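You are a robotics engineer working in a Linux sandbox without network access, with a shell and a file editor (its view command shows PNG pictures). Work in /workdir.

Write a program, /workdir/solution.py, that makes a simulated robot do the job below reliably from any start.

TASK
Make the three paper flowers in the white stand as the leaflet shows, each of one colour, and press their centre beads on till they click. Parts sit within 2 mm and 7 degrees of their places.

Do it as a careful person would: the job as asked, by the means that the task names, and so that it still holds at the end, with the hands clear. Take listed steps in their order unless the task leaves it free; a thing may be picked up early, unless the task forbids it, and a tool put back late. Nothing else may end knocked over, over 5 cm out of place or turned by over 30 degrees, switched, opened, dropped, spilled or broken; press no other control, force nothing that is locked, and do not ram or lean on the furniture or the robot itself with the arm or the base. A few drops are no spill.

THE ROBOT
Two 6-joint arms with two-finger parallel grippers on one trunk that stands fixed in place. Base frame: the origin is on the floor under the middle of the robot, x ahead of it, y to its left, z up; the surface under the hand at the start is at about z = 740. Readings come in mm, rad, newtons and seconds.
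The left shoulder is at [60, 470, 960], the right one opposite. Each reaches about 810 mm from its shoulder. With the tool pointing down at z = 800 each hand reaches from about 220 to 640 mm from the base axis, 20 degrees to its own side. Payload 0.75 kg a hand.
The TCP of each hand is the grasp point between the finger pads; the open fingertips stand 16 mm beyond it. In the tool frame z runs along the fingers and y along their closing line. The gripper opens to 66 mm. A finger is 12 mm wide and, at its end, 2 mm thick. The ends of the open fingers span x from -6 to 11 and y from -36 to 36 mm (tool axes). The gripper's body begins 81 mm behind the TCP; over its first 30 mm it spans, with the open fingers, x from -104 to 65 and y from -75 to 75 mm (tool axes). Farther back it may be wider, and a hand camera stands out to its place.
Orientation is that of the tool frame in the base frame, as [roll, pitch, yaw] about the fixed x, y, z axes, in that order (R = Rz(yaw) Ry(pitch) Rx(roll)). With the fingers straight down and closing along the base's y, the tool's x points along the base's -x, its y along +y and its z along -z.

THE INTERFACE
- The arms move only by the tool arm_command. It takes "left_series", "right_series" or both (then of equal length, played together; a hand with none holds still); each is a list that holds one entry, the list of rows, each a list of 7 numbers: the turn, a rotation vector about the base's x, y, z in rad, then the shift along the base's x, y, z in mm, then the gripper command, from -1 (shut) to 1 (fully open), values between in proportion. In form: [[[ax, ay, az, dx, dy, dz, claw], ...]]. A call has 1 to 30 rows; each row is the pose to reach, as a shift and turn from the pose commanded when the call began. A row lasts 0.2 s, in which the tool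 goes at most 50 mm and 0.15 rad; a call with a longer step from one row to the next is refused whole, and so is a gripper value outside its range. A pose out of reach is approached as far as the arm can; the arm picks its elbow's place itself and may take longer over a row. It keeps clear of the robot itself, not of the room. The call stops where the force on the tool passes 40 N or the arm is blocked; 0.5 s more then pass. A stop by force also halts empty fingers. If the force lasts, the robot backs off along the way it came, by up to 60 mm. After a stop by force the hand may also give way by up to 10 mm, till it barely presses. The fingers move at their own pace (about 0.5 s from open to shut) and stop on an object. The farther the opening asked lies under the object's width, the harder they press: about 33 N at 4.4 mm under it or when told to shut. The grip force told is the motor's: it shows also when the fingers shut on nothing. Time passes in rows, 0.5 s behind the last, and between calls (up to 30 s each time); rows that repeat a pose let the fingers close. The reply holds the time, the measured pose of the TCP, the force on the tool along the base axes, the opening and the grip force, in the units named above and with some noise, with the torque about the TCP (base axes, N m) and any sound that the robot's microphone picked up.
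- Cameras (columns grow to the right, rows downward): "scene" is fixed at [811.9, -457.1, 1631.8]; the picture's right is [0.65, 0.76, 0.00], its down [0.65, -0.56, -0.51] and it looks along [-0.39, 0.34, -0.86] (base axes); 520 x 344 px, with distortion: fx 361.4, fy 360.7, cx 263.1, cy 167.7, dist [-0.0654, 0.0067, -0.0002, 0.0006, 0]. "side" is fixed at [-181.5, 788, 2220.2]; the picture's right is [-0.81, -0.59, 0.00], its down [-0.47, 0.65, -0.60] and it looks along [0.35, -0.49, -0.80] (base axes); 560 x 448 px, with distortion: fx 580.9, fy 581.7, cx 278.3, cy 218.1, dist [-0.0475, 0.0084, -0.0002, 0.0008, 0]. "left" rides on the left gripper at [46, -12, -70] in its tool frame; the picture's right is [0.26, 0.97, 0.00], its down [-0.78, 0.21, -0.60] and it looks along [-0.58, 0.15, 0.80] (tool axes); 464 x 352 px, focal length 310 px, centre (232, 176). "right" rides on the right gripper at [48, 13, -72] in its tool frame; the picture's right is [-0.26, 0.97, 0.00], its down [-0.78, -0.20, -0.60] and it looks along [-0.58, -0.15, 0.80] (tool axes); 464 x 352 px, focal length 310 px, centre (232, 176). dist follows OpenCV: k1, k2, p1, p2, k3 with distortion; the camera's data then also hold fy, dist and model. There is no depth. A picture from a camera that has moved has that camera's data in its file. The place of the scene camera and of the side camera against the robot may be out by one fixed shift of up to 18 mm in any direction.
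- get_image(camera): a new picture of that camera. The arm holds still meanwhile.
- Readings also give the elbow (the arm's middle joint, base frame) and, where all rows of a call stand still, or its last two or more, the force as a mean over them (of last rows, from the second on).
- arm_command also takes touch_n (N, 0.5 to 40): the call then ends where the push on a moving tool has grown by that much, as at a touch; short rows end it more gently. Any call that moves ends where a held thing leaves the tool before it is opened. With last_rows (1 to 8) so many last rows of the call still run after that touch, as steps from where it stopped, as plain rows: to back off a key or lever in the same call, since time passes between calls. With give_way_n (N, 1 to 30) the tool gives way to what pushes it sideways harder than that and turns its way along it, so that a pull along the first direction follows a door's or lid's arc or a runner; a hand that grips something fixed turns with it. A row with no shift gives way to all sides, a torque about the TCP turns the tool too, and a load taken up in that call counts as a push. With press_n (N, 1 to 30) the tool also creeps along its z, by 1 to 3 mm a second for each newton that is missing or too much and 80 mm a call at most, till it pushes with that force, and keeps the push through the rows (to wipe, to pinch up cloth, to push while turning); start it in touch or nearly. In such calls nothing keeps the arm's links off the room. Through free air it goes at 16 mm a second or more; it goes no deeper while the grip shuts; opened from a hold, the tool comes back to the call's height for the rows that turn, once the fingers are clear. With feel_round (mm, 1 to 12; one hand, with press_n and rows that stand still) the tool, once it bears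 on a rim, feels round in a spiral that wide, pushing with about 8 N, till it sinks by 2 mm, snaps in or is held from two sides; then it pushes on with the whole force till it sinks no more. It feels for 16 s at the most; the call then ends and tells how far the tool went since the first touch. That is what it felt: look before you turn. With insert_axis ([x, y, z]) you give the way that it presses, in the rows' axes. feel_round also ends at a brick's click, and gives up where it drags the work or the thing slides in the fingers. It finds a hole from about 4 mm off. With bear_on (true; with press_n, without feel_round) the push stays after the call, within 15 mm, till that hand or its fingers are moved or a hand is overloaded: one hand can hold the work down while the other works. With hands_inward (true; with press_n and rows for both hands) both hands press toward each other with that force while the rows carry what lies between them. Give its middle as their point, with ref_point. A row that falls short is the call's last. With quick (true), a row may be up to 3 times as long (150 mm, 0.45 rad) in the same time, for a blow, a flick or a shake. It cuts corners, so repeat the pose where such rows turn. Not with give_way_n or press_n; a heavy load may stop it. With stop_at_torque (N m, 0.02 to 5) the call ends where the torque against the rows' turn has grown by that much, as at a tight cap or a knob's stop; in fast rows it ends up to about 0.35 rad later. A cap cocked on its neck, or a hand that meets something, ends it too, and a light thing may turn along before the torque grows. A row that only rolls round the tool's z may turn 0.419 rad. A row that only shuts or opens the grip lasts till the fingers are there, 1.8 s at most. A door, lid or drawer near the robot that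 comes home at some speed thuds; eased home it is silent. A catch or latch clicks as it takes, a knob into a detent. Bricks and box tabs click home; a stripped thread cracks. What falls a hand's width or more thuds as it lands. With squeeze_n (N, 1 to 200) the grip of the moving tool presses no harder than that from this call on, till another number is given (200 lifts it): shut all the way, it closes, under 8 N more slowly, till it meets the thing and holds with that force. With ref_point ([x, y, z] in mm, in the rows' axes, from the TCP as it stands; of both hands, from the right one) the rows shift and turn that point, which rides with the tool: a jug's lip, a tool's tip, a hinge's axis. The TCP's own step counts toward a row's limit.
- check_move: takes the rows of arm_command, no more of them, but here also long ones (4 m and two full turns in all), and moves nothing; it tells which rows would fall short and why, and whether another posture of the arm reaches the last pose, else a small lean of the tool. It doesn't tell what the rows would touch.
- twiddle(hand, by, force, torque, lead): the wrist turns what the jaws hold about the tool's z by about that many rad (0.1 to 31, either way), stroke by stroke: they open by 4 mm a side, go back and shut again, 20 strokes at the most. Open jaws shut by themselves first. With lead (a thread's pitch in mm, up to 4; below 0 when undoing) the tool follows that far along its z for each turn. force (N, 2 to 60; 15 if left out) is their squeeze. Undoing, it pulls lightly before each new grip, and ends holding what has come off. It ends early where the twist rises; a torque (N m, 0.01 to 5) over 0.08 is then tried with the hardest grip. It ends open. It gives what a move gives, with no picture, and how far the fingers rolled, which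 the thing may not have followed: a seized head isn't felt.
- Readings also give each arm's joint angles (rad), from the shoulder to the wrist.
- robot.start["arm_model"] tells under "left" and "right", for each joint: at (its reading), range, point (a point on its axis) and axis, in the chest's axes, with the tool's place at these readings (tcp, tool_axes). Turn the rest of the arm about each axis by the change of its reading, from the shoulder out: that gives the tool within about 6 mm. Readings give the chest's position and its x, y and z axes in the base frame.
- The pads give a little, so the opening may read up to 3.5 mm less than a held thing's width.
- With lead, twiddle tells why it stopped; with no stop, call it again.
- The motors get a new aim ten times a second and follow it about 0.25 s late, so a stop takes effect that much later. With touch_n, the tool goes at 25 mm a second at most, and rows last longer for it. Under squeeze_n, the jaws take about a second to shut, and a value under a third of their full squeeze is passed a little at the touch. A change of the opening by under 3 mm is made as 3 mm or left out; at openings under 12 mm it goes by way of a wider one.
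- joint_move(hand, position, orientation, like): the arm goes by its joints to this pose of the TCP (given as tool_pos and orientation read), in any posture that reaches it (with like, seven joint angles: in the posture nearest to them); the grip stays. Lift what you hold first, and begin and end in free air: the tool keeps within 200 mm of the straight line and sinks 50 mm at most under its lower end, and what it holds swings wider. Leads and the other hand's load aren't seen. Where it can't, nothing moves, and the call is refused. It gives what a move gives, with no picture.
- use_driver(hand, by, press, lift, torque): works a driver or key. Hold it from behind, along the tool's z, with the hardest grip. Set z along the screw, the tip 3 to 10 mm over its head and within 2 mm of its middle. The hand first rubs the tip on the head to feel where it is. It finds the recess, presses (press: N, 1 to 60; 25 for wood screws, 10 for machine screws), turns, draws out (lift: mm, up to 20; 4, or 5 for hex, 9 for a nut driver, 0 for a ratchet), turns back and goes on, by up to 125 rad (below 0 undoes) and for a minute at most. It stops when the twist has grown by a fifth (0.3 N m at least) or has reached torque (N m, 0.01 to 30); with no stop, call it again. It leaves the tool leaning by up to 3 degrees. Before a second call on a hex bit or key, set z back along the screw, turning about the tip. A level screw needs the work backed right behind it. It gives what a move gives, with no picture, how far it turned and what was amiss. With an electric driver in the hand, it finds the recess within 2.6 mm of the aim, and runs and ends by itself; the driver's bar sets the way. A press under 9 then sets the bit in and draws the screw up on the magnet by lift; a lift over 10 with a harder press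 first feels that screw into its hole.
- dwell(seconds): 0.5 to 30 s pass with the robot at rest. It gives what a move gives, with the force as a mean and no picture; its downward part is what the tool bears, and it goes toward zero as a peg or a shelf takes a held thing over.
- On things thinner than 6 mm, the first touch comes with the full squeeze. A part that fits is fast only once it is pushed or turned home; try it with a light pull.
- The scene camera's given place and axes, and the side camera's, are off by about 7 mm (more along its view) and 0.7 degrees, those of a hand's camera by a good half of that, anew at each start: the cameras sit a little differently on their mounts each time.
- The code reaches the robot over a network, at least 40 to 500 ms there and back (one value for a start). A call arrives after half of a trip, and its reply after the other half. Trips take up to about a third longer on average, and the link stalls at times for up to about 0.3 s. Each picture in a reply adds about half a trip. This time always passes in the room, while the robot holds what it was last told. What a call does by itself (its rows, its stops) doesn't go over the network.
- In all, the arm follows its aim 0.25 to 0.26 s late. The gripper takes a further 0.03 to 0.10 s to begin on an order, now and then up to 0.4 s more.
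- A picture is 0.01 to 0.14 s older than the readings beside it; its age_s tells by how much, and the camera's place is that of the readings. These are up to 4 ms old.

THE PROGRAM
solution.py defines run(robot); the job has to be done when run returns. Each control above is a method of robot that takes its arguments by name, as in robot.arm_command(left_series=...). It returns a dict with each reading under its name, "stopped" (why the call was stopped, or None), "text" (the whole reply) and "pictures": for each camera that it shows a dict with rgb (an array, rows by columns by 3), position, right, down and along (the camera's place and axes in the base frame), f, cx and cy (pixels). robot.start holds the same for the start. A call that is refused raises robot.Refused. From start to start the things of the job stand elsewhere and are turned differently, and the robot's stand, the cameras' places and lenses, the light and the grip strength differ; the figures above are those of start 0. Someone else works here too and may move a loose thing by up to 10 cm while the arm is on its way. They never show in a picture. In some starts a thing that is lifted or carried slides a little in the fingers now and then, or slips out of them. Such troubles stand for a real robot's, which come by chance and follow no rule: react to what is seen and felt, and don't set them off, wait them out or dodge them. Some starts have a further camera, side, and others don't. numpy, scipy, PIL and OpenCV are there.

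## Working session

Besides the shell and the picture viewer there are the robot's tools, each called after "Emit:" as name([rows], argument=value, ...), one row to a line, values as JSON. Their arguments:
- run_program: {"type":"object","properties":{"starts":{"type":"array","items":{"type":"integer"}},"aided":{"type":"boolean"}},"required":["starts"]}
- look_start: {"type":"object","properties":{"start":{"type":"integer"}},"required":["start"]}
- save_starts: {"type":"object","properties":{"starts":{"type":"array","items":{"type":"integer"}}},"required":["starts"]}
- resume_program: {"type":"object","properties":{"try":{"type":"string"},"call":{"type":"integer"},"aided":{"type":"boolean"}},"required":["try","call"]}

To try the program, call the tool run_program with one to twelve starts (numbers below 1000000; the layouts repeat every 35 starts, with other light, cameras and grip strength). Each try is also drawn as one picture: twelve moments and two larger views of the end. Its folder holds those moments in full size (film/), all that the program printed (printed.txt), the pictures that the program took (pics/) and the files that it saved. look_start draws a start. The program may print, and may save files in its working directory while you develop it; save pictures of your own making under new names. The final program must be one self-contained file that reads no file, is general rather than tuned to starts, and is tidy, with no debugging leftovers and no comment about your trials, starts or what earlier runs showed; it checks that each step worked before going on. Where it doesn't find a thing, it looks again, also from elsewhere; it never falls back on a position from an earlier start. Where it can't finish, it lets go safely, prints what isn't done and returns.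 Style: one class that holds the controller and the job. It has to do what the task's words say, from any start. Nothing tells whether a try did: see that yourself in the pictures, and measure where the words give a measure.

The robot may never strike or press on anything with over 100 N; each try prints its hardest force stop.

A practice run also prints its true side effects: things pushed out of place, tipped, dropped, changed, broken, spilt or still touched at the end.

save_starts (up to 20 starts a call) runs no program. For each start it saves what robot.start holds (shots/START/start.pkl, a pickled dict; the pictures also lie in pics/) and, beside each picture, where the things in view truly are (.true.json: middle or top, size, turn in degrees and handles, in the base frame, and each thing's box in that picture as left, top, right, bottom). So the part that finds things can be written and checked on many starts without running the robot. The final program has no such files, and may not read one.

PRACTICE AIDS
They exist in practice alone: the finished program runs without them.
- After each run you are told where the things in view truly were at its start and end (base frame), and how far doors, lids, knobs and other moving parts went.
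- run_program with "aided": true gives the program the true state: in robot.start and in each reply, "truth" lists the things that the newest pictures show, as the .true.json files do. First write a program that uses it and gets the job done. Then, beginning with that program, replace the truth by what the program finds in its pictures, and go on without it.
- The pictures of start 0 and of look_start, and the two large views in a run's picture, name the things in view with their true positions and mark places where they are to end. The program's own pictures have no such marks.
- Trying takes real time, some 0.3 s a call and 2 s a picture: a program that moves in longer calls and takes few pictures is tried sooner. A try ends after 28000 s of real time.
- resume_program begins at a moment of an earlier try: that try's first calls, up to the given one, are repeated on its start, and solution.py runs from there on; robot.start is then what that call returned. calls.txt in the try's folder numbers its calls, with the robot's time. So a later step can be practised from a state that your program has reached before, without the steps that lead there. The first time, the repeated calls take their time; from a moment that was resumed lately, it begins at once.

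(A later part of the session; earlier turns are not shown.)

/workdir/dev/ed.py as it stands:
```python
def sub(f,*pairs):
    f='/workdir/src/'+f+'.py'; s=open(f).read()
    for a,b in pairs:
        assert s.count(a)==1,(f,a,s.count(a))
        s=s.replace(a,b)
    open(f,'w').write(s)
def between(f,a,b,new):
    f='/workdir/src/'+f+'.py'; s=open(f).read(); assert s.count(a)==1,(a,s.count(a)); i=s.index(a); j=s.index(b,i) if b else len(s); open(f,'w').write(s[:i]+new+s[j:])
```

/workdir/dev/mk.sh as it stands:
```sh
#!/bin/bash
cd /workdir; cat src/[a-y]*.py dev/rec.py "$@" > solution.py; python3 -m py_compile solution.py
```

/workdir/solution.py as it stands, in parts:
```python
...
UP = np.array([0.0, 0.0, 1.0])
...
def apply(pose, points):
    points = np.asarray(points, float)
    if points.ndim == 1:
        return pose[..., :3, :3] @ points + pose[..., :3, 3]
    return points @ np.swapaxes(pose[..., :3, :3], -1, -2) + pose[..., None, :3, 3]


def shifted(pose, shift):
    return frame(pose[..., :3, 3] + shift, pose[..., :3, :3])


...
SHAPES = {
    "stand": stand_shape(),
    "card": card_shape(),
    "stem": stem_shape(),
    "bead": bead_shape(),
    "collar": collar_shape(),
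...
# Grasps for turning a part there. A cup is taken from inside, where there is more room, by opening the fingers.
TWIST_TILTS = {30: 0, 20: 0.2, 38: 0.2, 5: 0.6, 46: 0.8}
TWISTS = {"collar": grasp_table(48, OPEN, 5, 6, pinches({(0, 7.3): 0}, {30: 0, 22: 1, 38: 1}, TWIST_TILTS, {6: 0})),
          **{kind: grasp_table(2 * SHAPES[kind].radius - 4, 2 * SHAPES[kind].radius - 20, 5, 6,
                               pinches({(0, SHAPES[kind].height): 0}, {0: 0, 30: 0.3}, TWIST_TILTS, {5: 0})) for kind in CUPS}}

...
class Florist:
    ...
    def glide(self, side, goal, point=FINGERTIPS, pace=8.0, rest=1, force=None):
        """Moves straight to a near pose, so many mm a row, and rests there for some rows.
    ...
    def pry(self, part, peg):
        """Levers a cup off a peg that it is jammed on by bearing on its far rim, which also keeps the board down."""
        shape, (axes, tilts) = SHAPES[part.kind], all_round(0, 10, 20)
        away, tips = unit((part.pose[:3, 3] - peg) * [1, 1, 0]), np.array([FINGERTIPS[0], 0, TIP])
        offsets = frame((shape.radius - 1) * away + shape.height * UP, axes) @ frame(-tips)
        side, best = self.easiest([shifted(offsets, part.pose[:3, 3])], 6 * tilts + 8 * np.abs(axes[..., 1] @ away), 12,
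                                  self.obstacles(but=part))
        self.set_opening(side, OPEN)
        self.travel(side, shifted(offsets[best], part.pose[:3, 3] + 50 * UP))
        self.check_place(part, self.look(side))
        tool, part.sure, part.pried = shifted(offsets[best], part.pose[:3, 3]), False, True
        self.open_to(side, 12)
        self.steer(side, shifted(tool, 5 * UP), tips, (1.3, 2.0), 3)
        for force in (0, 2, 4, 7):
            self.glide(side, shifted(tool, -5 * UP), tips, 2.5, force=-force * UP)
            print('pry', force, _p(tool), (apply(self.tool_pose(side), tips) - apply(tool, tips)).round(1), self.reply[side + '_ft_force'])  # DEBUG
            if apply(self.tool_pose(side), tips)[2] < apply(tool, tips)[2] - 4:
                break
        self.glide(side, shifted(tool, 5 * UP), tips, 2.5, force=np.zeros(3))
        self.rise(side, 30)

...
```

```bash
cd /workdir; cat > /tmp/e.py <<'EOF'
exec(open('/workdir/dev/ed.py').read())
sub('i_skills',
 ("""        for force in (0, 2, 4, 7):
            self.glide(side, shifted(tool, -5 * UP), tips, 2.5, force=-force * UP)""",
  """        for force in (0, 3, 6, 9, 12):
            self.glide(side, shifted(tool, -9.5 * UP), tips, 2.5, force=-force * UP)"""),
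 ("apply(tool, tips)[2] - 4:","apply(tool, tips)[2] - 7.5:"))
sub('b_shapes',
 ("TWIST_TILTS = {30: 0, 20: 0.2, 38: 0.2, 5: 0.6, 46: 0.8}","TWIST_TILTS = {30: 0.1, 20: 0, 38: 0.3, 10: 0, 0: 0.2, -12: 0.4, 46: 0.9}"),
 ("2 * SHAPES[kind].radius - 4, 2 * SHAPES[kind].radius - 20, 5, 6,","2 * SHAPES[kind].radius - 1, 2 * SHAPES[kind].radius - 19, 5, 6,"),
 ("{0: 0, 30: 0.3}, TWIST_TILTS, {5: 0}))","{30: 0, 22: 1, 38: 1}, TWIST_TILTS, {5.5: 0}))"))
EOF
python3 /tmp/e.py && dev/mk.sh dev/e17.py && tail -5 solution.py; cat dev/rec.py | head -80
```

```text
        k=int(robot.start['left_tool_pos'][0]*10)
        F.attempt(tw,'small',(20,-12,-25)[k%3]); F.attempt(tw,'middle',(-20,10,26)[k%3])
        del F.side,F.work
    F.work=work
    _work(F)

import pickle as _pickle, time as _time, sys as _sys, traceback as _tb
np.set_printoptions(suppress=True,linewidth=200)
_LIMIT=2500
class _Rec:
    def __init__(s,r,first=0): s._r=r; s.start=r.start; s.Refused=r.Refused; s.log=[]; s.notes=[]; s.pics=0; s.shots=open('shots.seq','wb'); s.marks=open('marks.seq','wb'); s.t0=_time.time(); s.first=first
    def n(s): return s.first+len(s.log)
    def __getattr__(s,n):
        f=getattr(s._r,n)
        def g(**k):
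            try: r=f(**k)
            except s.Refused as e: s.log.append((n,k,str(e))); print('REFUSED',n,e); raise
            s.log.append((n,k,{a:b for a,b in r.items() if a!='pictures'}))
            if n!='get_image':
                for l in r['text'].split('\n'):
                    if l.strip() and not l.startswith(('left_','right_','chest','clock','taken','truth')) and 'allow a turn' not in l: print('  [%d]'%s.n(),l[:160])
            return r
        return g
def _light(s): return Record(**{**{k:v for k,v in vars(s).items() if k!='logs'},'image':s.image.astype(np.float16),'masks':{}})
def _snapshot(F):
    d=dict(F.__dict__); d['robot']=None; d['overview']=[1]; d['reply']=None; d['plain']=None if F.plain is None else F.plain.astype(np.uint8)
    keep={h:a.shot for h,a in F.arms.items()}
    for a in F.arms.values(): a.shot=a.shot and Record(**{**{k:v for k,v in vars(a.shot).items() if k!='logs'},'image':np.zeros((1,1,3)),'masks':{},'clear':np.packbits(a.shot.clear)})
    b=_pickle.dumps(d)
    for h,a in F.arms.items(): a.shot=keep[h]
    return b
def _seq(path):
    f=open(path,'rb')
    while True:
        try: yield _pickle.load(f)
        except Exception: return
def _restore(folder,call):
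    import os
    marks=dict(_seq(folder+'/marks.seq')) if os.path.exists(folder+'/marks.seq') else _pickle.load(open(folder+'/marks.pkl','rb'))
    F=Florist.__new__(Florist); base=_pickle.load(open(folder+'/base.pkl','rb')); F.__dict__=_pickle.loads(marks[call]); F.overview=base[0]
    F.plain=base[1] if F.plain is None else F.plain.astype(np.float32)
    for s in F.overview+[a.shot for a in F.arms.values()]:
        s.image=s.image.astype(np.float32)
        if s.clear.ndim==1: s.clear=np.unpackbits(s.clear).reshape(352,464)>0; s.image=np.zeros((352,464,3),np.float32)
    return F
def _resume(robot,folder,call):
    F=_restore('/workdir/runs/'+folder,call); F.robot=_Rec(robot,call); F.take_readings(robot.start); return F
def _save(F):
    r=F.robot
    _pickle.dump(([_light(s) for s in F.overview],F.plain),open('base.pkl','wb')); _pickle.dump(('end',_snapshot(F)),r.marks); r.marks.close(); r.shots.close()
    _pickle.dump((None,r.log,r.notes),open('log.pkl','wb'))
    print('calls',r.n(),'pics',r.pics,'clock',F.reply['clock'],'real s',round(_time.time()-r.t0),'cpu',round(_time.process_time()),'MB',__import__('resource').getrusage(0).ru_maxrss//1024)
def _p(T):
    return '%s tilt %.1f az %.0f yaw %.1f'%(T[:3,3].round(1).tolist(),np.degrees(np.arccos(np.clip(abs(T[2,2]),0,1))),np.degrees(heading(T[:,2])),np.degrees(heading(T[:,0])))
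_look=Florist.look
def _look2(self,side):
    s=_look(self,side); r=self.robot; s.call=r.n(); h=self.arms[side].held
    im=cv2.imencode('.png',np.clip(s.image*self.arms[side].white+.5,0,255).astype(np.uint8))[1]
    by=_sys._getframe(1).f_code.co_name; r.pics+=1
    _pickle.dump(Record(**{**vars(s),'image':im,'white':self.arms[side].white,'clear':np.packbits(s.clear),'masks':{},'held':h and (h.part.kind,h.part.colour,h.pose.copy()),'by':by}),r.shots)
    print('   pic %d call %d %s %s'%(r.pics-1,s.call,side,by)) if by!='look_round' else None
    return s
Florist.look=_look2
_advance=Florist.advance
def _advance2(self,kind,flower):
    if self.reply['clock']>_LIMIT: raise TimeoutError('dev limit')
    r=self.robot; _pickle.dump((r.n(),_snapshot(self)),r.marks); print('== call %d t %.0f %s %s'%(r.n(),self.reply['clock'],kind,flower and flower.colour))
    return _advance(self,kind,flower)
Florist.advance=_advance2
_glide=Florist.glide
def _glide2(self,side,goal,point=FINGERTIPS,pace=8.0,rest=1,force=None):
    a=self.arms[side]; j0=a.joints; aim0=a.aim; m0=apply(self.tool_pose(side),point)-apply(goal,point); _glide(self,side,goal,point,pace,rest,force)
    self.robot.notes.append(dict(call=self.robot.n(),side=side,m0=m0,m1=apply(self.tool_pose(side),point)-apply(goal,point),rest=rest,force=force,j0=j0,j1=a.joints,aim0=aim0,aim=a.aim,goal=goal,point=point))
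Florist.glide=_glide2
def _work(F):
    """runs the job with the printout in a file, and shows only its essentials"""
    out=_sys.stdout; _sys.stdout=open('trace.txt','w',buffering=1)
    try: F.work()
    except Exception: _tb.print_exc(file=_sys.stdout)
    finally:
        _save(F); _sys.stdout.close(); _sys.stdout=out
        L=open('trace.txt').read().split('\n'); T=[l[:110] for l in L if l.startswith(('Trouble','A ','The three','calls','Traceback'))]+[l for l in L if l.startswith('Not done')][:1]
        print('\n'.join(T[-5:]))
```

Emit:
run_program(starts=[78,81,113,116,148,151,43,46,8,11], aided=true)

```text
start 78: the program ran to its end; ended at 381 s after 138 calls; force stops 0; side effects: fl small1 is still touched; fl middle2 is still touched; picture: runs/035_start78/film.png
truly, at the start (base frame, mm): white flower stand middle [497.0, -19.0, 763.0], turned 70.0 degrees; moss card middle [382.0, -300.0, 757.0], turned -90.0 degrees; flower stem middle [585.0, -385.0, 811.0], turned -90.0 degrees; leaf collar middle [637.0, -299.0, 749.0], turned -20.0 degrees; large petal cup middle [387.0, 171.0, 755.0], turned -103.0 degrees; middle petal cup middle [380.0, 358.0, 754.0], turned -90.0 degrees; small petal cup middle [635.0, 164.0, 751.0], turned -92.0 degrees; flower stem middle [515.0, -385.0, 811.0], turned -90.0 degrees; leaf collar middle [516.0, -257.0, 752.0], turned -105.0 degrees; large petal cup middle [738.0, 305.0, 746.0], turned 156.0 degrees; middle petal cup middle [505.0, 141.0, 754.0], turned -39.0 degrees; small petal cup middle [402.0, 250.0, 754.0], turned -45.0 degrees; flower stem middle [445.0, -385.0, 811.0], turned -90.0 degrees; leaf collar middle [374.0, -135.0, 744.0], turned 25.0 degrees; large petal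 cup middle [340.0, 66.0, 746.0], turned -151.0 degrees; middle petal cup middle [578.0, 250.0, 754.0], turned -51.0 degrees
truly, at the end (base frame, mm): white flower stand middle [497.0, -19.0, 763.0], turned 70.0 degrees; moss card middle [382.0, -300.0, 757.0], turned -90.0 degrees; flower stem middle [585.0, -385.0, 811.0], turned -90.0 degrees; leaf collar middle [637.0, -299.0, 749.0], turned -20.0 degrees; large petal cup middle [408.0, 488.0, 746.0], turned -59.0 degrees; middle petal cup middle [380.0, 358.0, 754.0], turned -90.0 degrees; small petal cup middle [636.0, 164.0, 751.0], turned -92.0 degrees; flower stem middle [515.0, -385.0, 811.0], turned -90.0 degrees; leaf collar middle [516.0, -257.0, 752.0], turned -105.0 degrees; large petal cup middle [738.0, 305.0, 746.0], turned 156.0 degrees; middle petal cup middle [505.0, 141.0, 754.0], turned -38.0 degrees; small petal cup middle [578.0, 224.0, 756.0], turned 121.0 degrees; flower stem middle [445.0, -385.0, 811.0], turned -90.0 degrees; leaf collar middle [374.0, -135.0, 744.0], turned 25.0 degrees; large petal cup middle [340.0, 66.0, 746.0], turned -151.0 degrees; middle petal cup middle [578.0, 240.0, 764.0], turned -38.0 degrees
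A picked [([390.0, 169.0, 792.0], -100.0, 15)]
A high [([390.0, 169.0, 841.0], -101.0, 14)]
A twist small -12 [([402.0, 250.0, 754.0], -45.0, 0)] [([404.0, 250.0, 788.0], -59.0, 4)]
Trouble: the fingertips don't get behind the middle cup.
calls 138 pics 50 clock 381.3 real s 826 cpu 132 MB 372

start 81: the program ran to its end; ended at 242 s after 110 calls; force stops 0; side effects: none; picture: runs/035_start81/film.png
truly, at the start (base frame, mm): white flower stand middle [412.0, 3.0, 763.0], turned -172.0 degrees; moss card middle [339.0, -253.0, 757.0], turned -89.0 degrees; flower stem middle [543.0, -335.0, 811.0], turned -89.0 degrees; leaf collar middle [581.0, -248.0, 752.0], turned -158.0 degrees; large petal cup middle [440.0, 300.0, 754.0], turned -90.0 degrees; middle petal cup middle [331.0, 412.0, 754.0], turned 55.0 degrees; small petal cup middle [563.0, 390.0, 754.0], turned -5.0 degrees; flower stem middle [473.0, -336.0, 811.0], turned -89.0 degrees; leaf collar middle [458.0, -238.0, 752.0], turned -137.0 degrees; large petal cup middle [621.0, 254.0, 746.0], turned 164.0 degrees; middle petal cup middle [413.0, 239.0, 754.0], turned 177.0 degrees; small petal cup middle [352.0, 300.0, 754.0], turned -45.0 degrees; flower stem middle [403.0, -337.0, 811.0], turned -89.0 degrees; leaf collar middle [456.0, -120.0, 749.0], turned -179.0 degrees; large petal cup middle [337.0, 215.0, 755.0], turned -77.0 degrees; middle petal cup middle [528.0, 300.0, 754.0], turned -51.0 degrees
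truly, at the end (base frame, mm): white flower stand middle [412.0, 3.0, 763.0], turned -172.0 degrees; moss card middle [339.0, -253.0, 757.0], turned -89.0 degrees; flower stem middle [543.0, -335.0, 811.0], turned -89.0 degrees; leaf collar middle [581.0, -248.0, 752.0], turned -158.0 degrees; large petal cup middle [439.0, 299.0, 754.0], turned -90.0 degrees; middle petal cup middle [331.0, 412.0, 754.0], turned 55.0 degrees; small petal cup middle [563.0, 389.0, 754.0], turned -5.0 degrees; flower stem middle [473.0, -336.0, 811.0], turned -89.0 degrees; leaf collar middle [458.0, -238.0, 752.0], turned -137.0 degrees; large petal cup middle [621.0, 254.0, 746.0], turned 164.0 degrees; middle petal cup middle [412.0, 238.0, 754.0], turned 177.0 degrees; small petal cup middle [289.0, 290.0, 748.0], turned 167.0 degrees; flower stem middle [403.0, -337.0, 811.0], turned -89.0 degrees; leaf collar middle [456.0, -120.0, 749.0], turned -179.0 degrees; large petal cup middle [423.0, 496.0, 746.0], turned -89.0 degrees; middle petal cup middle [527.0, 298.0, 754.0], turned -32.0 degrees
A picked [([336.0, 214.0, 791.0], -74.0, 11)]
A high [([335.0, 215.0, 838.0], -74.0, 11)]
A twist small -12 [([352.0, 300.0, 754.0], -45.0, 0)] [([290.0, 291.0, 748.0], 170.0, 22)]
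A twist middle 10 [([529.0, 300.0, 754.0], -51.0, 0)] [([527.0, 298.0, 754.0], -32.0, 0)]
calls 110 pics 35 clock 241.5 real s 514 cpu 63 MB 371

start 113: the program ran to its end; ended at 357 s after 141 calls; force stops 0; side effects: none; picture: runs/035_start113/film.png
truly, at the start (base frame, mm): white flower stand middle [497.0, -19.0, 763.0], turned 70.0 degrees; moss card middle [382.0, -300.0, 757.0], turned -90.0 degrees; flower stem middle [585.0, -385.0, 811.0], turned -90.0 degrees; leaf collar middle [637.0, -299.0, 749.0], turned -20.0 degrees; large petal cup middle [387.0, 171.0, 755.0], turned -103.0 degrees; middle petal cup middle [380.0, 358.0, 754.0], turned -90.0 degrees; small petal cup middle [635.0, 164.0, 751.0], turned -92.0 degrees; flower stem middle [515.0, -385.0, 811.0], turned -90.0 degrees; leaf collar middle [516.0, -257.0, 752.0], turned -105.0 degrees; large petal cup middle [738.0, 305.0, 746.0], turned 156.0 degrees; middle petal cup middle [505.0, 141.0, 754.0], turned -39.0 degrees; small petal cup middle [402.0, 250.0, 754.0], turned -45.0 degrees; flower stem middle [445.0, -385.0, 811.0], turned -90.0 degrees; leaf collar middle [374.0, -135.0, 744.0], turned 25.0 degrees; large petal cup middle [340.0, 66.0, 746.0], turned -151.0 degrees; middle petal cup middle [578.0, 250.0, 754.0], turned -51.0 degrees
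truly, at the end (base frame, mm): white flower stand middle [497.0, -19.0, 763.0], turned 70.0 degrees; moss card middle [382.0, -300.0, 757.0], turned -90.0 degrees; flower stem middle [585.0, -385.0, 811.0], turned -90.0 degrees; leaf collar middle [637.0, -299.0, 749.0], turned -20.0 degrees; large petal cup middle [407.0, 196.0, 754.0], turned -23.0 degrees; middle petal cup middle [380.0, 358.0, 754.0], turned -90.0 degrees; small petal cup middle [636.0, 164.0, 751.0], turned -92.0 degrees; flower stem middle [515.0, -385.0, 811.0], turned -90.0 degrees; leaf collar middle [516.0, -257.0, 752.0], turned -105.0 degrees; large petal cup middle [738.0, 305.0, 746.0], turned 156.0 degrees; middle petal cup middle [505.0, 141.0, 754.0], turned -39.0 degrees; small petal cup middle [587.0, 245.0, 761.0], turned 134.0 degrees; flower stem middle [445.0, -385.0, 811.0], turned -90.0 degrees; leaf collar middle [374.0, -135.0, 744.0], turned 25.0 degrees; large petal cup middle [340.0, 66.0, 746.0], turned -151.0 degrees; middle petal cup middle [577.0, 251.0, 755.0], turned -54.0 degrees
A pried [([387.0, 171.0, 756.0], -101.0, 9)]
Trouble: the left arm stopped (stopped in row 1 (left hand): the held thing left the tool; the commanded pose 
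A twist small 20 [([402.0, 250.0, 754.0], -45.0, 0)] [([402.0, 249.0, 791.0], -25.0, 13)]
Trouble: neither hand gets to the spot.
calls 141 pics 48 clock 357.4 real s 653 cpu 112 MB 280

start 116: the program ran to its end; ended at 219 s after 109 calls; force stops 0; side effects: none; picture: runs/035_start116/film.png
truly, at the start (base frame, mm): white flower stand middle [412.0, 3.0, 763.0], turned -172.0 degrees; moss card middle [339.0, -253.0, 757.0], turned -89.0 degrees; flower stem middle [543.0, -335.0, 811.0], turned -89.0 degrees; leaf collar middle [581.0, -249.0, 752.0], turned -158.0 degrees; large petal cup middle [440.0, 300.0, 754.0], turned -90.0 degrees; middle petal cup middle [331.0, 412.0, 754.0], turned 55.0 degrees; small petal cup middle [563.0, 390.0, 754.0], turned -5.0 degrees; flower stem middle [473.0, -336.0, 811.0], turned -89.0 degrees; leaf collar middle [458.0, -238.0, 752.0], turned -137.0 degrees; large petal cup middle [621.0, 253.0, 746.0], turned 164.0 degrees; middle petal cup middle [413.0, 239.0, 754.0], turned 177.0 degrees; small petal cup middle [352.0, 300.0, 754.0], turned -45.0 degrees; flower stem middle [403.0, -337.0, 811.0], turned -89.0 degrees; leaf collar middle [456.0, -120.0, 749.0], turned -179.0 degrees; large petal cup middle [337.0, 215.0, 755.0], turned -77.0 degrees; middle petal cup middle [528.0, 300.0, 754.0], turned -51.0 degrees
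truly, at the end (base frame, mm): white flower stand middle [412.0, 3.0, 763.0], turned -172.0 degrees; moss card middle [339.0, -253.0, 757.0], turned -89.0 degrees; flower stem middle [543.0, -335.0, 811.0], turned -89.0 degrees; leaf collar middle [581.0, -249.0, 752.0], turned -158.0 degrees; large petal cup middle [440.0, 300.0, 754.0], turned -90.0 degrees; middle petal cup middle [331.0, 412.0, 754.0], turned 55.0 degrees; small petal cup middle [563.0, 390.0, 754.0], turned -5.0 degrees; flower stem middle [473.0, -336.0, 811.0], turned -89.0 degrees; leaf collar middle [458.0, -238.0, 752.0], turned -137.0 degrees; large petal cup middle [621.0, 253.0, 746.0], turned 164.0 degrees; middle petal cup middle [413.0, 239.0, 754.0], turned 177.0 degrees; small petal cup middle [339.0, 308.0, 754.0], turned -122.0 degrees; flower stem middle [403.0, -337.0, 811.0], turned -89.0 degrees; leaf collar middle [456.0, -120.0, 749.0], turned -179.0 degrees; large petal cup middle [434.0, 494.0, 746.0], turned -89.0 degrees; middle petal cup middle [529.0, 301.0, 754.0], turned -40.0 degrees
A picked [([336.0, 214.0, 790.0], -80.0, 10)]
A high [([336.0, 213.0, 839.0], -80.0, 10)]
A twist small -25 [([352.0, 300.0, 754.0], -45.0, 0)] [([339.0, 308.0, 754.0], -122.0, 0)]
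A twist middle 26 [([528.0, 300.0, 754.0], -51.0, 0)] [([529.0, 301.0, 754.0], -40.0, 0)]
calls 109 pics 35 clock 219.1 real s 461 cpu 62 MB 372

start 148: the program ran to its end; ended at 375 s after 145 calls; force stops 0; side effects: none; picture: runs/035_start148/film.png
truly, at the start (base frame, mm): white flower stand middle [497.0, -19.0, 763.0], turned 70.0 degrees; moss card middle [382.0, -300.0, 757.0], turned -90.0 degrees; flower stem middle [585.0, -385.0, 811.0], turned -90.0 degrees; leaf collar middle [637.0, -299.0, 749.0], turned -20.0 degrees; large petal cup middle [387.0, 171.0, 755.0], turned -103.0 degrees; middle petal cup middle [380.0, 358.0, 754.0], turned -90.0 degrees; small petal cup middle [635.0, 164.0, 751.0], turned -92.0 degrees; flower stem middle [515.0, -385.0, 811.0], turned -90.0 degrees; leaf collar middle [516.0, -257.0, 752.0], turned -105.0 degrees; large petal cup middle [738.0, 305.0, 746.0], turned 156.0 degrees; middle petal cup middle [505.0, 141.0, 754.0], turned -39.0 degrees; small petal cup middle [402.0, 250.0, 754.0], turned -45.0 degrees; flower stem middle [445.0, -385.0, 811.0], turned -90.0 degrees; leaf collar middle [374.0, -135.0, 744.0], turned 25.0 degrees; large petal cup middle [340.0, 66.0, 746.0], turned -151.0 degrees; middle petal cup middle [578.0, 250.0, 754.0], turned -51.0 degrees
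truly, at the end (base frame, mm): white flower stand middle [497.0, -19.0, 763.0], turned 70.0 degrees; moss card middle [382.0, -300.0, 757.0], turned -90.0 degrees; flower stem middle [585.0, -385.0, 811.0], turned -90.0 degrees; leaf collar middle [637.0, -299.0, 749.0], turned -20.0 degrees; large petal cup middle [385.0, 489.0, 746.0], turned -59.0 degrees; middle petal cup middle [379.0, 360.0, 754.0], turned -90.0 degrees; small petal cup middle [635.0, 165.0, 750.0], turned -95.0 degrees; flower stem middle [515.0, -385.0, 811.0], turned -90.0 degrees; leaf collar middle [516.0, -257.0, 752.0], turned -105.0 degrees; large petal cup middle [738.0, 305.0, 746.0], turned 156.0 degrees; middle petal cup middle [504.0, 143.0, 754.0], turned -38.0 degrees; small petal cup middle [456.0, 56.0, 746.0], turned 133.0 degrees; flower stem middle [445.0, -385.0, 811.0], turned -90.0 degrees; leaf collar middle [374.0, -135.0, 744.0], turned 25.0 degrees; large petal cup middle [340.0, 66.0, 746.0], turned -151.0 degrees; middle petal cup middle [576.0, 252.0, 754.0], turned -58.0 degrees
A picked [([385.0, 171.0, 790.0], -99.0, 8)]
A high [([383.0, 172.0, 838.0], -99.0, 8)]
A twist small 20 [([402.0, 250.0, 754.0], -45.0, 0)] [([399.0, 251.0, 792.0], -24.0, 8)]
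A twist middle -20 [([578.0, 250.0, 754.0], -51.0, 0)] [([576.0, 252.0, 754.0], -58.0, 0)]
calls 145 pics 51 clock 374.6 real s 745 cpu 106 MB 355

start 151: the program ran to its end; ended at 231 s after 107 calls; force stops 0; side effects: none; picture: runs/035_start151/film.png
truly, at the start (base frame, mm): white flower stand middle [412.0, 3.0, 763.0], turned -172.0 degrees; moss card middle [339.0, -253.0, 757.0], turned -89.0 degrees; flower stem middle [543.0, -335.0, 811.0], turned -89.0 degrees; leaf collar middle [581.0, -249.0, 752.0], turned -158.0 degrees; large petal cup middle [440.0, 300.0, 754.0], turned -90.0 degrees; middle petal cup middle [331.0, 412.0, 754.0], turned 55.0 degrees; small petal cup middle [563.0, 390.0, 754.0], turned -5.0 degrees; flower stem middle [473.0, -336.0, 811.0], turned -89.0 degrees; leaf collar middle [458.0, -238.0, 752.0], turned -137.0 degrees; large petal cup middle [621.0, 253.0, 746.0], turned 164.0 degrees; middle petal cup middle [413.0, 239.0, 754.0], turned 177.0 degrees; small petal cup middle [352.0, 300.0, 754.0], turned -45.0 degrees; flower stem middle [403.0, -337.0, 811.0], turned -89.0 degrees; leaf collar middle [456.0, -120.0, 749.0], turned -179.0 degrees; large petal cup middle [337.0, 215.0, 755.0], turned -77.0 degrees; middle petal cup middle [528.0, 300.0, 754.0], turned -51.0 degrees
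truly, at the end (base frame, mm): white flower stand middle [412.0, 3.0, 763.0], turned -172.0 degrees; moss card middle [339.0, -253.0, 757.0], turned -89.0 degrees; flower stem middle [543.0, -335.0, 811.0], turned -89.0 degrees; leaf collar middle [581.0, -249.0, 752.0], turned -158.0 degrees; large petal cup middle [440.0, 300.0, 754.0], turned -90.0 degrees; middle petal cup middle [331.0, 412.0, 754.0], turned 55.0 degrees; small petal cup middle [563.0, 390.0, 754.0], turned -5.0 degrees; flower stem middle [473.0, -336.0, 811.0], turned -89.0 degrees; leaf collar middle [458.0, -238.0, 752.0], turned -137.0 degrees; large petal cup middle [621.0, 253.0, 746.0], turned 164.0 degrees; middle petal cup middle [413.0, 239.0, 754.0], turned 177.0 degrees; small petal cup middle [353.0, 300.0, 754.0], turned -11.0 degrees; flower stem middle [403.0, -337.0, 811.0], turned -89.0 degrees; leaf collar middle [456.0, -120.0, 749.0], turned -179.0 degrees; large petal cup middle [435.0, 498.0, 746.0], turned -30.0 degrees; middle petal cup middle [529.0, 301.0, 754.0], turned -51.0 degrees
A picked [([337.0, 216.0, 791.0], -73.0, 12)]
A high [([337.0, 216.0, 840.0], -73.0, 12)]
Trouble: the left arm stopped (stopped in row 3 (left hand): the held thing left the tool; the commanded pose 
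A twist middle 10 [([528.0, 300.0, 754.0], -51.0, 0)] [([529.0, 301.0, 754.0], -51.0, 0)]
calls 107 pics 34 clock 230.3 real s 499 cpu 62 MB 344

start 43: the program ran to its end; ended at 252 s after 112 calls; force stops 0; side effects: none; picture: runs/035_start43/film.png
truly, at the start (base frame, mm): white flower stand middle [497.0, -19.0, 763.0], turned 70.0 degrees; moss card middle [382.0, -300.0, 757.0], turned -90.0 degrees; flower stem middle [585.0, -385.0, 811.0], turned -90.0 degrees; leaf collar middle [637.0, -299.0, 749.0], turned -20.0 degrees; large petal cup middle [387.0, 171.0, 755.0], turned -103.0 degrees; middle petal cup middle [380.0, 358.0, 754.0], turned -90.0 degrees; small petal cup middle [635.0, 164.0, 751.0], turned -92.0 degrees; flower stem middle [515.0, -385.0, 811.0], turned -90.0 degrees; leaf collar middle [516.0, -257.0, 752.0], turned -105.0 degrees; large petal cup middle [738.0, 305.0, 746.0], turned 156.0 degrees; middle petal cup middle [505.0, 141.0, 754.0], turned -39.0 degrees; small petal cup middle [402.0, 250.0, 754.0], turned -45.0 degrees; flower stem middle [445.0, -385.0, 811.0], turned -90.0 degrees; leaf collar middle [374.0, -135.0, 744.0], turned 25.0 degrees; large petal cup middle [340.0, 66.0, 746.0], turned -151.0 degrees; middle petal cup middle [578.0, 250.0, 754.0], turned -51.0 degrees
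truly, at the end (base frame, mm): white flower stand middle [497.0, -19.0, 763.0], turned 70.0 degrees; moss card middle [382.0, -300.0, 757.0], turned -90.0 degrees; flower stem middle [585.0, -385.0, 811.0], turned -90.0 degrees; leaf collar middle [637.0, -299.0, 749.0], turned -20.0 degrees; large petal cup middle [420.0, 489.0, 746.0], turned -59.0 degrees; middle petal cup middle [381.0, 360.0, 754.0], turned -90.0 degrees; small petal cup middle [636.0, 164.0, 751.0], turned -93.0 degrees; flower stem middle [515.0, -385.0, 811.0], turned -90.0 degrees; leaf collar middle [516.0, -257.0, 752.0], turned -105.0 degrees; large petal cup middle [738.0, 305.0, 746.0], turned 156.0 degrees; middle petal cup middle [506.0, 142.0, 754.0], turned -39.0 degrees; small petal cup middle [403.0, 252.0, 754.0], turned -60.0 degrees; flower stem middle [445.0, -385.0, 811.0], turned -90.0 degrees; leaf collar middle [374.0, -135.0, 744.0], turned 25.0 degrees; large petal cup middle [340.0, 66.0, 746.0], turned -151.0 degrees; middle petal cup middle [587.0, 233.0, 754.0], turned 1.0 degrees
A picked [([383.0, 173.0, 790.0], -102.0, 10)]
A high [([382.0, 173.0, 839.0], -103.0, 10)]
A twist small -12 [([402.0, 250.0, 754.0], -45.0, 0)] [([403.0, 252.0, 754.0], -60.0, 0)]
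A twist middle 10 [([579.0, 251.0, 754.0], -51.0, 0)] [([587.0, 233.0, 754.0], 1.0, 0)]
calls 112 pics 35 clock 251.3 real s 510 cpu 59 MB 372

start 46: the program ran to its end; ended at 356 s after 143 calls; force stops 0; side effects: fl middle2 is still touched; picture: runs/035_start46/film.png
truly, at the start (base frame, mm): white flower stand middle [412.0, 3.0, 763.0], turned -172.0 degrees; moss card middle [339.0, -253.0, 757.0], turned -89.0 degrees; flower stem middle [543.0, -335.0, 811.0], turned -89.0 degrees; leaf collar middle [581.0, -249.0, 752.0], turned -158.0 degrees; large petal cup middle [440.0, 300.0, 754.0], turned -90.0 degrees; middle petal cup middle [331.0, 412.0, 754.0], turned 55.0 degrees; small petal cup middle [563.0, 390.0, 754.0], turned -5.0 degrees; flower stem middle [473.0, -336.0, 811.0], turned -89.0 degrees; leaf collar middle [458.0, -238.0, 752.0], turned -137.0 degrees; large petal cup middle [621.0, 253.0, 746.0], turned 164.0 degrees; middle petal cup middle [413.0, 239.0, 754.0], turned 177.0 degrees; small petal cup middle [352.0, 300.0, 754.0], turned -45.0 degrees; flower stem middle [403.0, -337.0, 811.0], turned -89.0 degrees; leaf collar middle [456.0, -120.0, 749.0], turned -179.0 degrees; large petal cup middle [337.0, 215.0, 755.0], turned -77.0 degrees; middle petal cup middle [528.0, 300.0, 754.0], turned -51.0 degrees
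truly, at the end (base frame, mm): white flower stand middle [412.0, 3.0, 763.0], turned -172.0 degrees; moss card middle [339.0, -253.0, 757.0], turned -89.0 degrees; flower stem middle [543.0, -335.0, 811.0], turned -89.0 degrees; leaf collar middle [581.0, -249.0, 752.0], turned -158.0 degrees; large petal cup middle [440.0, 300.0, 754.0], turned -90.0 degrees; middle petal cup middle [331.0, 412.0, 754.0], turned 55.0 degrees; small petal cup middle [563.0, 390.0, 754.0], turned -5.0 degrees; flower stem middle [473.0, -336.0, 811.0], turned -89.0 degrees; leaf collar middle [458.0, -238.0, 752.0], turned -137.0 degrees; large petal cup middle [621.0, 253.0, 746.0], turned 164.0 degrees; middle petal cup middle [413.0, 239.0, 754.0], turned 177.0 degrees; small petal cup middle [496.0, 226.0, 754.0], turned 58.0 degrees; flower stem middle [403.0, -337.0, 811.0], turned -89.0 degrees; leaf collar middle [456.0, -120.0, 749.0], turned -179.0 degrees; large petal cup middle [397.0, 493.0, 746.0], turned -91.0 degrees; middle petal cup middle [529.0, 299.0, 789.0], turned -40.0 degrees
A picked [([337.0, 214.0, 790.0], -81.0, 12)]
A high [([337.0, 215.0, 839.0], -81.0, 12)]
A twist small -12 [([352.0, 300.0, 754.0], -45.0, 0)] [([351.0, 298.0, 789.0], -48.0, 7)]
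A twist middle 10 [([528.0, 300.0, 754.0], -51.0, 0)] [([529.0, 299.0, 789.0], -40.0, 13)]
calls 143 pics 51 clock 355.6 real s 791 cpu 108 MB 346

start 8: the program ran to its end; ended at 436 s after 161 calls; force stops 0; side effects: none; picture: runs/035_start8/film.png
truly, at the start (base frame, mm): white flower stand middle [497.0, -19.0, 763.0], turned 70.0 degrees; moss card middle [382.0, -300.0, 757.0], turned -90.0 degrees; flower stem middle [585.0, -385.0, 811.0], turned -90.0 degrees; leaf collar middle [637.0, -299.0, 749.0], turned -20.0 degrees; large petal cup middle [387.0, 171.0, 755.0], turned -103.0 degrees; middle petal cup middle [380.0, 358.0, 754.0], turned -90.0 degrees; small petal cup middle [635.0, 164.0, 751.0], turned -92.0 degrees; flower stem middle [515.0, -385.0, 811.0], turned -90.0 degrees; leaf collar middle [516.0, -257.0, 752.0], turned -105.0 degrees; large petal cup middle [738.0, 305.0, 746.0], turned 156.0 degrees; middle petal cup middle [505.0, 141.0, 754.0], turned -39.0 degrees; small petal cup middle [402.0, 250.0, 754.0], turned -45.0 degrees; flower stem middle [445.0, -385.0, 811.0], turned -90.0 degrees; leaf collar middle [374.0, -135.0, 744.0], turned 25.0 degrees; large petal cup middle [340.0, 66.0, 746.0], turned -151.0 degrees; middle petal cup middle [578.0, 250.0, 754.0], turned -51.0 degrees
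truly, at the end (base frame, mm): white flower stand middle [497.0, -19.0, 763.0], turned 70.0 degrees; moss card middle [382.0, -300.0, 757.0], turned -90.0 degrees; flower stem middle [585.0, -385.0, 811.0], turned -90.0 degrees; leaf collar middle [637.0, -299.0, 749.0], turned -20.0 degrees; large petal cup middle [422.0, 490.0, 746.0], turned -89.0 degrees; middle petal cup middle [380.0, 358.0, 754.0], turned -90.0 degrees; small petal cup middle [636.0, 164.0, 751.0], turned -92.0 degrees; flower stem middle [515.0, -385.0, 811.0], turned -90.0 degrees; leaf collar middle [516.0, -257.0, 752.0], turned -105.0 degrees; large petal cup middle [738.0, 305.0, 746.0], turned 156.0 degrees; middle petal cup middle [505.0, 141.0, 754.0], turned -38.0 degrees; small petal cup middle [586.0, 263.0, 759.0], turned 65.0 degrees; flower stem middle [445.0, -385.0, 811.0], turned -90.0 degrees; leaf collar middle [374.0, -135.0, 744.0], turned 25.0 degrees; large petal cup middle [340.0, 66.0, 746.0], turned -151.0 degrees; middle petal cup middle [579.0, 251.0, 756.0], turned -56.0 degrees
A picked [([387.0, 171.0, 790.0], -100.0, 11)]
A high [([388.0, 172.0, 841.0], -101.0, 11)]
A twist small -12 [([402.0, 250.0, 754.0], -45.0, 0)] [([403.0, 250.0, 788.0], -57.0, 4)]
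A twist middle 10 [([579.0, 251.0, 756.0], -56.0, 20)] [([579.0, 251.0, 756.0], -56.0, 20)]
calls 161 pics 52 clock 435.6 real s 868 cpu 130 MB 348

start 11: the program ran to its end; ended at 429 s after 173 calls; force stops 0; side effects: none; picture: runs/035_start11/film.png
truly, at the start (base frame, mm): white flower stand middle [412.0, 3.0, 763.0], turned -172.0 degrees; moss card middle [339.0, -253.0, 757.0], turned -89.0 degrees; flower stem middle [543.0, -335.0, 811.0], turned -89.0 degrees; leaf collar middle [581.0, -249.0, 752.0], turned -158.0 degrees; large petal cup middle [440.0, 300.0, 754.0], turned -90.0 degrees; middle petal cup middle [331.0, 412.0, 754.0], turned 55.0 degrees; small petal cup middle [563.0, 390.0, 754.0], turned -5.0 degrees; flower stem middle [473.0, -336.0, 811.0], turned -89.0 degrees; leaf collar middle [458.0, -238.0, 752.0], turned -137.0 degrees; large petal cup middle [621.0, 253.0, 746.0], turned 164.0 degrees; middle petal cup middle [413.0, 239.0, 754.0], turned 177.0 degrees; small petal cup middle [352.0, 300.0, 754.0], turned -45.0 degrees; flower stem middle [403.0, -337.0, 811.0], turned -89.0 degrees; leaf collar middle [456.0, -120.0, 749.0], turned -179.0 degrees; large petal cup middle [337.0, 215.0, 755.0], turned -77.0 degrees; middle petal cup middle [528.0, 300.0, 754.0], turned -51.0 degrees
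truly, at the end (base frame, mm): white flower stand middle [412.0, 3.0, 763.0], turned -172.0 degrees; moss card middle [339.0, -253.0, 757.0], turned -89.0 degrees; flower stem middle [543.0, -335.0, 811.0], turned -89.0 degrees; leaf collar middle [581.0, -249.0, 752.0], turned -158.0 degrees; large petal cup middle [439.0, 301.0, 754.0], turned -90.0 degrees; middle petal cup middle [330.0, 413.0, 754.0], turned 55.0 degrees; small petal cup middle [562.0, 392.0, 754.0], turned -5.0 degrees; flower stem middle [473.0, -336.0, 811.0], turned -89.0 degrees; leaf collar middle [458.0, -238.0, 752.0], turned -137.0 degrees; large petal cup middle [621.0, 253.0, 746.0], turned 164.0 degrees; middle petal cup middle [413.0, 240.0, 754.0], turned 177.0 degrees; small petal cup middle [486.0, 267.0, 754.0], turned -166.0 degrees; flower stem middle [403.0, -337.0, 811.0], turned -89.0 degrees; leaf collar middle [456.0, -120.0, 749.0], turned -179.0 degrees; large petal cup middle [398.0, 495.0, 746.0], turned -30.0 degrees; middle petal cup middle [527.0, 303.0, 754.0], turned -51.0 degrees
A picked [([336.0, 215.0, 790.0], -75.0, 11)]
A high [([337.0, 215.0, 840.0], -75.0, 11)]
A twist small -25 [([352.0, 300.0, 754.0], -45.0, 0)] [([352.0, 300.0, 788.0], -70.0, 3)]
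A twist middle 26 [([528.0, 300.0, 754.0], -51.0, 0)] [([527.0, 303.0, 754.0], -51.0, 0)]
calls 173 pics 64 clock 429.1 real s 932 cpu 150 MB 343
```

```bash
cd /workdir; grep -n "def take_hold" -A26 src_old10/i_skills.py; grep -n "def check_petals" -A28 src_old10/j_job.py; grep -n "TWIST\|HOLDS" src_old10/*.py; grep -E "^(Trouble|== call)" runs/033_start94/trace.txt | tail -50 | cut -c1-150
```

```text
351:    def take_hold(self, part, pose, goal):
352-        """Grips a part where it lies on its pin, so that it can be brought to a goal; returns the hand."""
353-        table = TWISTS[part.kind]
354-        grasps = (table.symmetry @ table.poses[:, None]).reshape(-1, 4, 4)
355-        side, best = self.easiest([pose @ grasps, goal @ grasps], np.repeat(table.costs, len(table.symmetry)), table.gape,
356-                                  self.obstacles_round(pose))
357-        grasp = grasps[best]
358-        self.set_opening(side, table.gape)
359-        self.travel(side, shifted(pose @ grasp, 40 * UP))
360-        tip = apply(pose, (STEM - STACK[part.kind][0]) * UP)
361-        if (top := find_pin(self.look(side), tip, 5)) is not None:
362-            pose = shifted(pose, top - tip)
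363-        self.steer(side, shifted(pose @ grasp, 10 * UP), within=(1.0, 2.0), tries=3)
364-        for height in (0, -1.5, -3):
365-            self.steer(side, shifted(pose @ grasp, height * UP), within=(0.9, 0.9), tries=3, pace=5.0)
366-            self.shut(side, table.squeeze)
367-            print('take hold', part.kind, side, (self.tool_pose(side) - pose @ grasp)[:3, 3].round(1), self.arms[side].opening)  # DEBUG
368-            if self.arms[side].opening > table.width - 2:
369-                self.arms[side].held = Record(part=part, pose=invert(self.tool_pose(side)) @ pose, width=table.width, bound=None)
370-                return side
371-            self.open_to(side, table.gape)
372-        raise RuntimeError(f"the fingers missed the {NAMES[part.kind]}")
373-
374-    def put_down(self, side, flower):
375-        """Sets the held part down on the bare table, at the rest from which it gets on best."""
376-        held = self.arms[side].held
377-        part, best = held.part, Record(cost=np.inf)
184:    def check_petals(self, part, flower):
185-        """Whether a cup or collar is seen uppermost on its pin; None if it lay askew and had to be turned."""
186-        for shot in self.close_views(self.pin_top(flower)):
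187-            pose = find_petals(shot, part.kind, part.colour, self.on_pin(part.kind, flower)) if self.find_tip(shot, flower) else None
188-            if pose is not None:
189-                break
190-        else:
191-            return False
192-        goal = frame(pose[:3, 3] + UP, self.seat(part.kind, flower)[:3, :3])
193-        if abs(turn_between(pose, goal)[2]) < ASKEW:
194-            return True
195-        side = self.take_hold(part, pose, goal)
196-        grasp = self.arms[side].held.pose
197-        try:
198-            self.glide(side, frame(apply(self.tool_pose(side) @ grasp, UP), goal[:3, :3]) @ invert(grasp), grasp[:3, 3], force=np.zeros(3))
199-        finally:
200-            self.leave_on_pin(side, flower)
201-        return None
202-
203-    def straddle(self, bead):
204-        """Lets the dome of a bead at a pose nest lightly between two fingertips; returns the hand and the dome's middle in its frame.
205-
206-        Where the tool has to lean, it leans along the closing line, so that the push can still go straight down.
207-        """
208-        axes, tilts = all_round(0, 10, 20, 29, 38)
209-        axes, tilts = (axes[:, None] @ rotation(2, [np.pi / 2, -np.pi / 2])).reshape(-1, 3, 3), np.repeat(tilts, 2)
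210-        shape, gaps = SHAPES["bead"], STRADDLE + 6 * tilts
211-        middles = FINGERTIPS * [1, 1, 0] + np.outer(TIP + np.sqrt(shape.radius ** 2 - gaps ** 2 / 4), UP)
212-        tools = frame(apply(bead, shape.waist * UP) + 2 * axes[..., 2] * [1, 1, 0], axes) @ frame(-middles)
src_old10/b_shapes.py:260:TWISTS = {kind: grasp_table(GRASPS[kind].width, GRASPS[kind].width + PLAY[kind], GRASPS[kind].squeeze, 6,
src_old10/i_skills.py:353:        table = TWISTS[part.kind]
Trouble: neither hand gets to the spot.
== call 633 t 1195 small pink
Trouble: neither hand gets to the spot.
== call 634 t 1195 small pink
Trouble: neither hand gets to the spot.
== call 635 t 1195 small pink
Trouble: neither hand gets to the spot.
== call 636 t 1195 small pink
Trouble: neither hand gets to the spot.
== call 637 t 1195 small pink
Trouble: neither hand gets to the spot.
== call 638 t 1195 small pink
Trouble: neither hand gets to the spot.
== call 639 t 1195 small pink
Trouble: neither hand gets to the spot.
== call 640 t 1195 small pink
Trouble: neither hand gets to the spot.
== call 641 t 1195 small pink
Trouble: neither hand gets to the spot.
== call 642 t 1195 small pink
Trouble: neither hand gets to the spot.
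== call 643 t 1195 small pink
Trouble: neither hand gets to the spot.
== call 644 t 1195 small pink
Trouble: neither hand gets to the spot.
== call 645 t 1195 small purple
== call 655 t 1220 small purple
== call 678 t 1257 small purple
== call 679 t 1257 small yellow
== call 692 t 1285 small yellow
== call 715 t 1322 small yellow
== call 716 t 1322 bead purple
== call 723 t 1338 bead purple
== call 728 t 1349 bead purple
== call 738 t 1373 bead purple
== call 744 t 1385 bead purple
== call 748 t 1391 bead purple
== call 757 t 1409 bead purple
== call 782 t 1463 bead purple
== call 798 t 1482 bead purple
== call 799 t 1482 bead yellow
== call 803 t 1491 bead yellow
== call 814 t 1517 bead yellow
== call 822 t 1534 bead yellow
== call 830 t 1553 bead yellow
== call 842 t 1578 bead yellow
== call 864 t 1621 bead yellow
== call 887 t 1649 bead yellow
== call 888 t 1649 bead purple
== call 891 t 1658 bead yellow
```

```bash
cd /workdir; grep -lE "take_hold|twist|askew" runs/0[23]*_start*/trace.txt | head -50; grep -hE "^(take|hold|twist)" runs/03[0-3]_start*/trace.txt | cut -c1-150 | head -40
```

```text
runs/030_start36/trace.txt
runs/030_start38/trace.txt
runs/030_start39/trace.txt
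runs/031_start41/trace.txt
runs/031_start42/trace.txt
runs/031_start44/trace.txt
runs/031_start46/trace.txt
runs/031_start47/trace.txt
runs/031_start48/trace.txt
runs/031_start49/trace.txt
runs/031_start50/trace.txt
runs/031_start51/trace.txt
runs/033_start94/trace.txt
runs/034_start113/trace.txt
runs/034_start116/trace.txt
runs/034_start148/trace.txt
runs/034_start151/trace.txt
runs/034_start78/trace.txt
runs/034_start81/trace.txt
runs/035_start11/trace.txt
runs/035_start113/trace.txt
runs/035_start116/trace.txt
runs/035_start148/trace.txt
runs/035_start151/trace.txt
runs/035_start43/trace.txt
runs/035_start46/trace.txt
runs/035_start78/trace.txt
runs/035_start8/trace.txt
runs/035_start81/trace.txt
take hold bead left [0.4 0.  0.2]
take hold bead left [0.2 0.1 0.5]
take hold bead right [ 0.8  6.6 19.3]
take hold bead right [1.1 0.5 3.3]
take hold middle left [ 0.2 -0.   1.1]
take hold middle left [-0.1  0.4 -0.6]
take hold bead right [0.1 0.4 0.3] 7.8
take hold bead right [ 1.7 -0.1  0.1] 13.9
take hold bead left [-1.3  1.4 -3. ] 13.9
take hold bead right [0.2 0.4 2.3] 0.0
take hold bead right [0.1 1.1 2.4] 0.3
take hold bead right [-0.1  0.1  3.1] 0.0
take hold bead right [ 0.3  1.1 -0.7] 11.7
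take hold bead right [ 0.4  0.5 -3.6] 14.1
take hold bead right [0.2 0.3 0.3] 11.7
take hold bead right [ 0.8 -0.8 -0.9] 12.2
take hold bead right [ 0.  -0.8 -3.9] 13.9
take hold bead right [0.7 1.3 2.9] 0.9
take hold bead right [ 2.1  0.5 -0.2] 11.6
take hold bead right [ 0.6  0.5 -1.8] 13.9
take hold bead right [0.7 0.4 2.1] 0.0
take hold bead right [-0.   0.5 -0.9] 0.0
take hold bead right [-1.2 -0.6 -4.3] 0.0
take hold bead right [2.  1.8 3.4] 0.0
take hold bead right [1.4 1.  0.3] 0.0
take hold bead right [-0.4 -1.6 -5.8] 0.2
take hold bead right [ 0.9  0.9 -0.6] 11.9
take hold bead right [1.6 0.5 2.5] 0.0
take hold bead right [0.9 1.2 0.9] 0.0
take hold bead right [-0.7 -0.2 -4.1] 0.0
take hold bead right [-0.6 -0.3  0. ] 0.0
take hold bead right [-0.1 -1.2 -2.7] 0.2
take hold bead right [ 0.1  0.5 -2.3] 0.0
take hold bead right [ 0.1 -0.1  1.9] 0.0
take hold bead right [-0.3 -0.3 -2.4] 14.1
take hold bead right [ 0.7 -0.2 -0.2] 13.9
take hold bead right [-0.   0.6  0. ] 13.9
take hold bead right [-0.2 -0.2 -0.5] 13.9
take hold bead right [0.3 1.  0.3] 12.1
take hold bead right [ 1.  -0.  -0.6] 12.4
```

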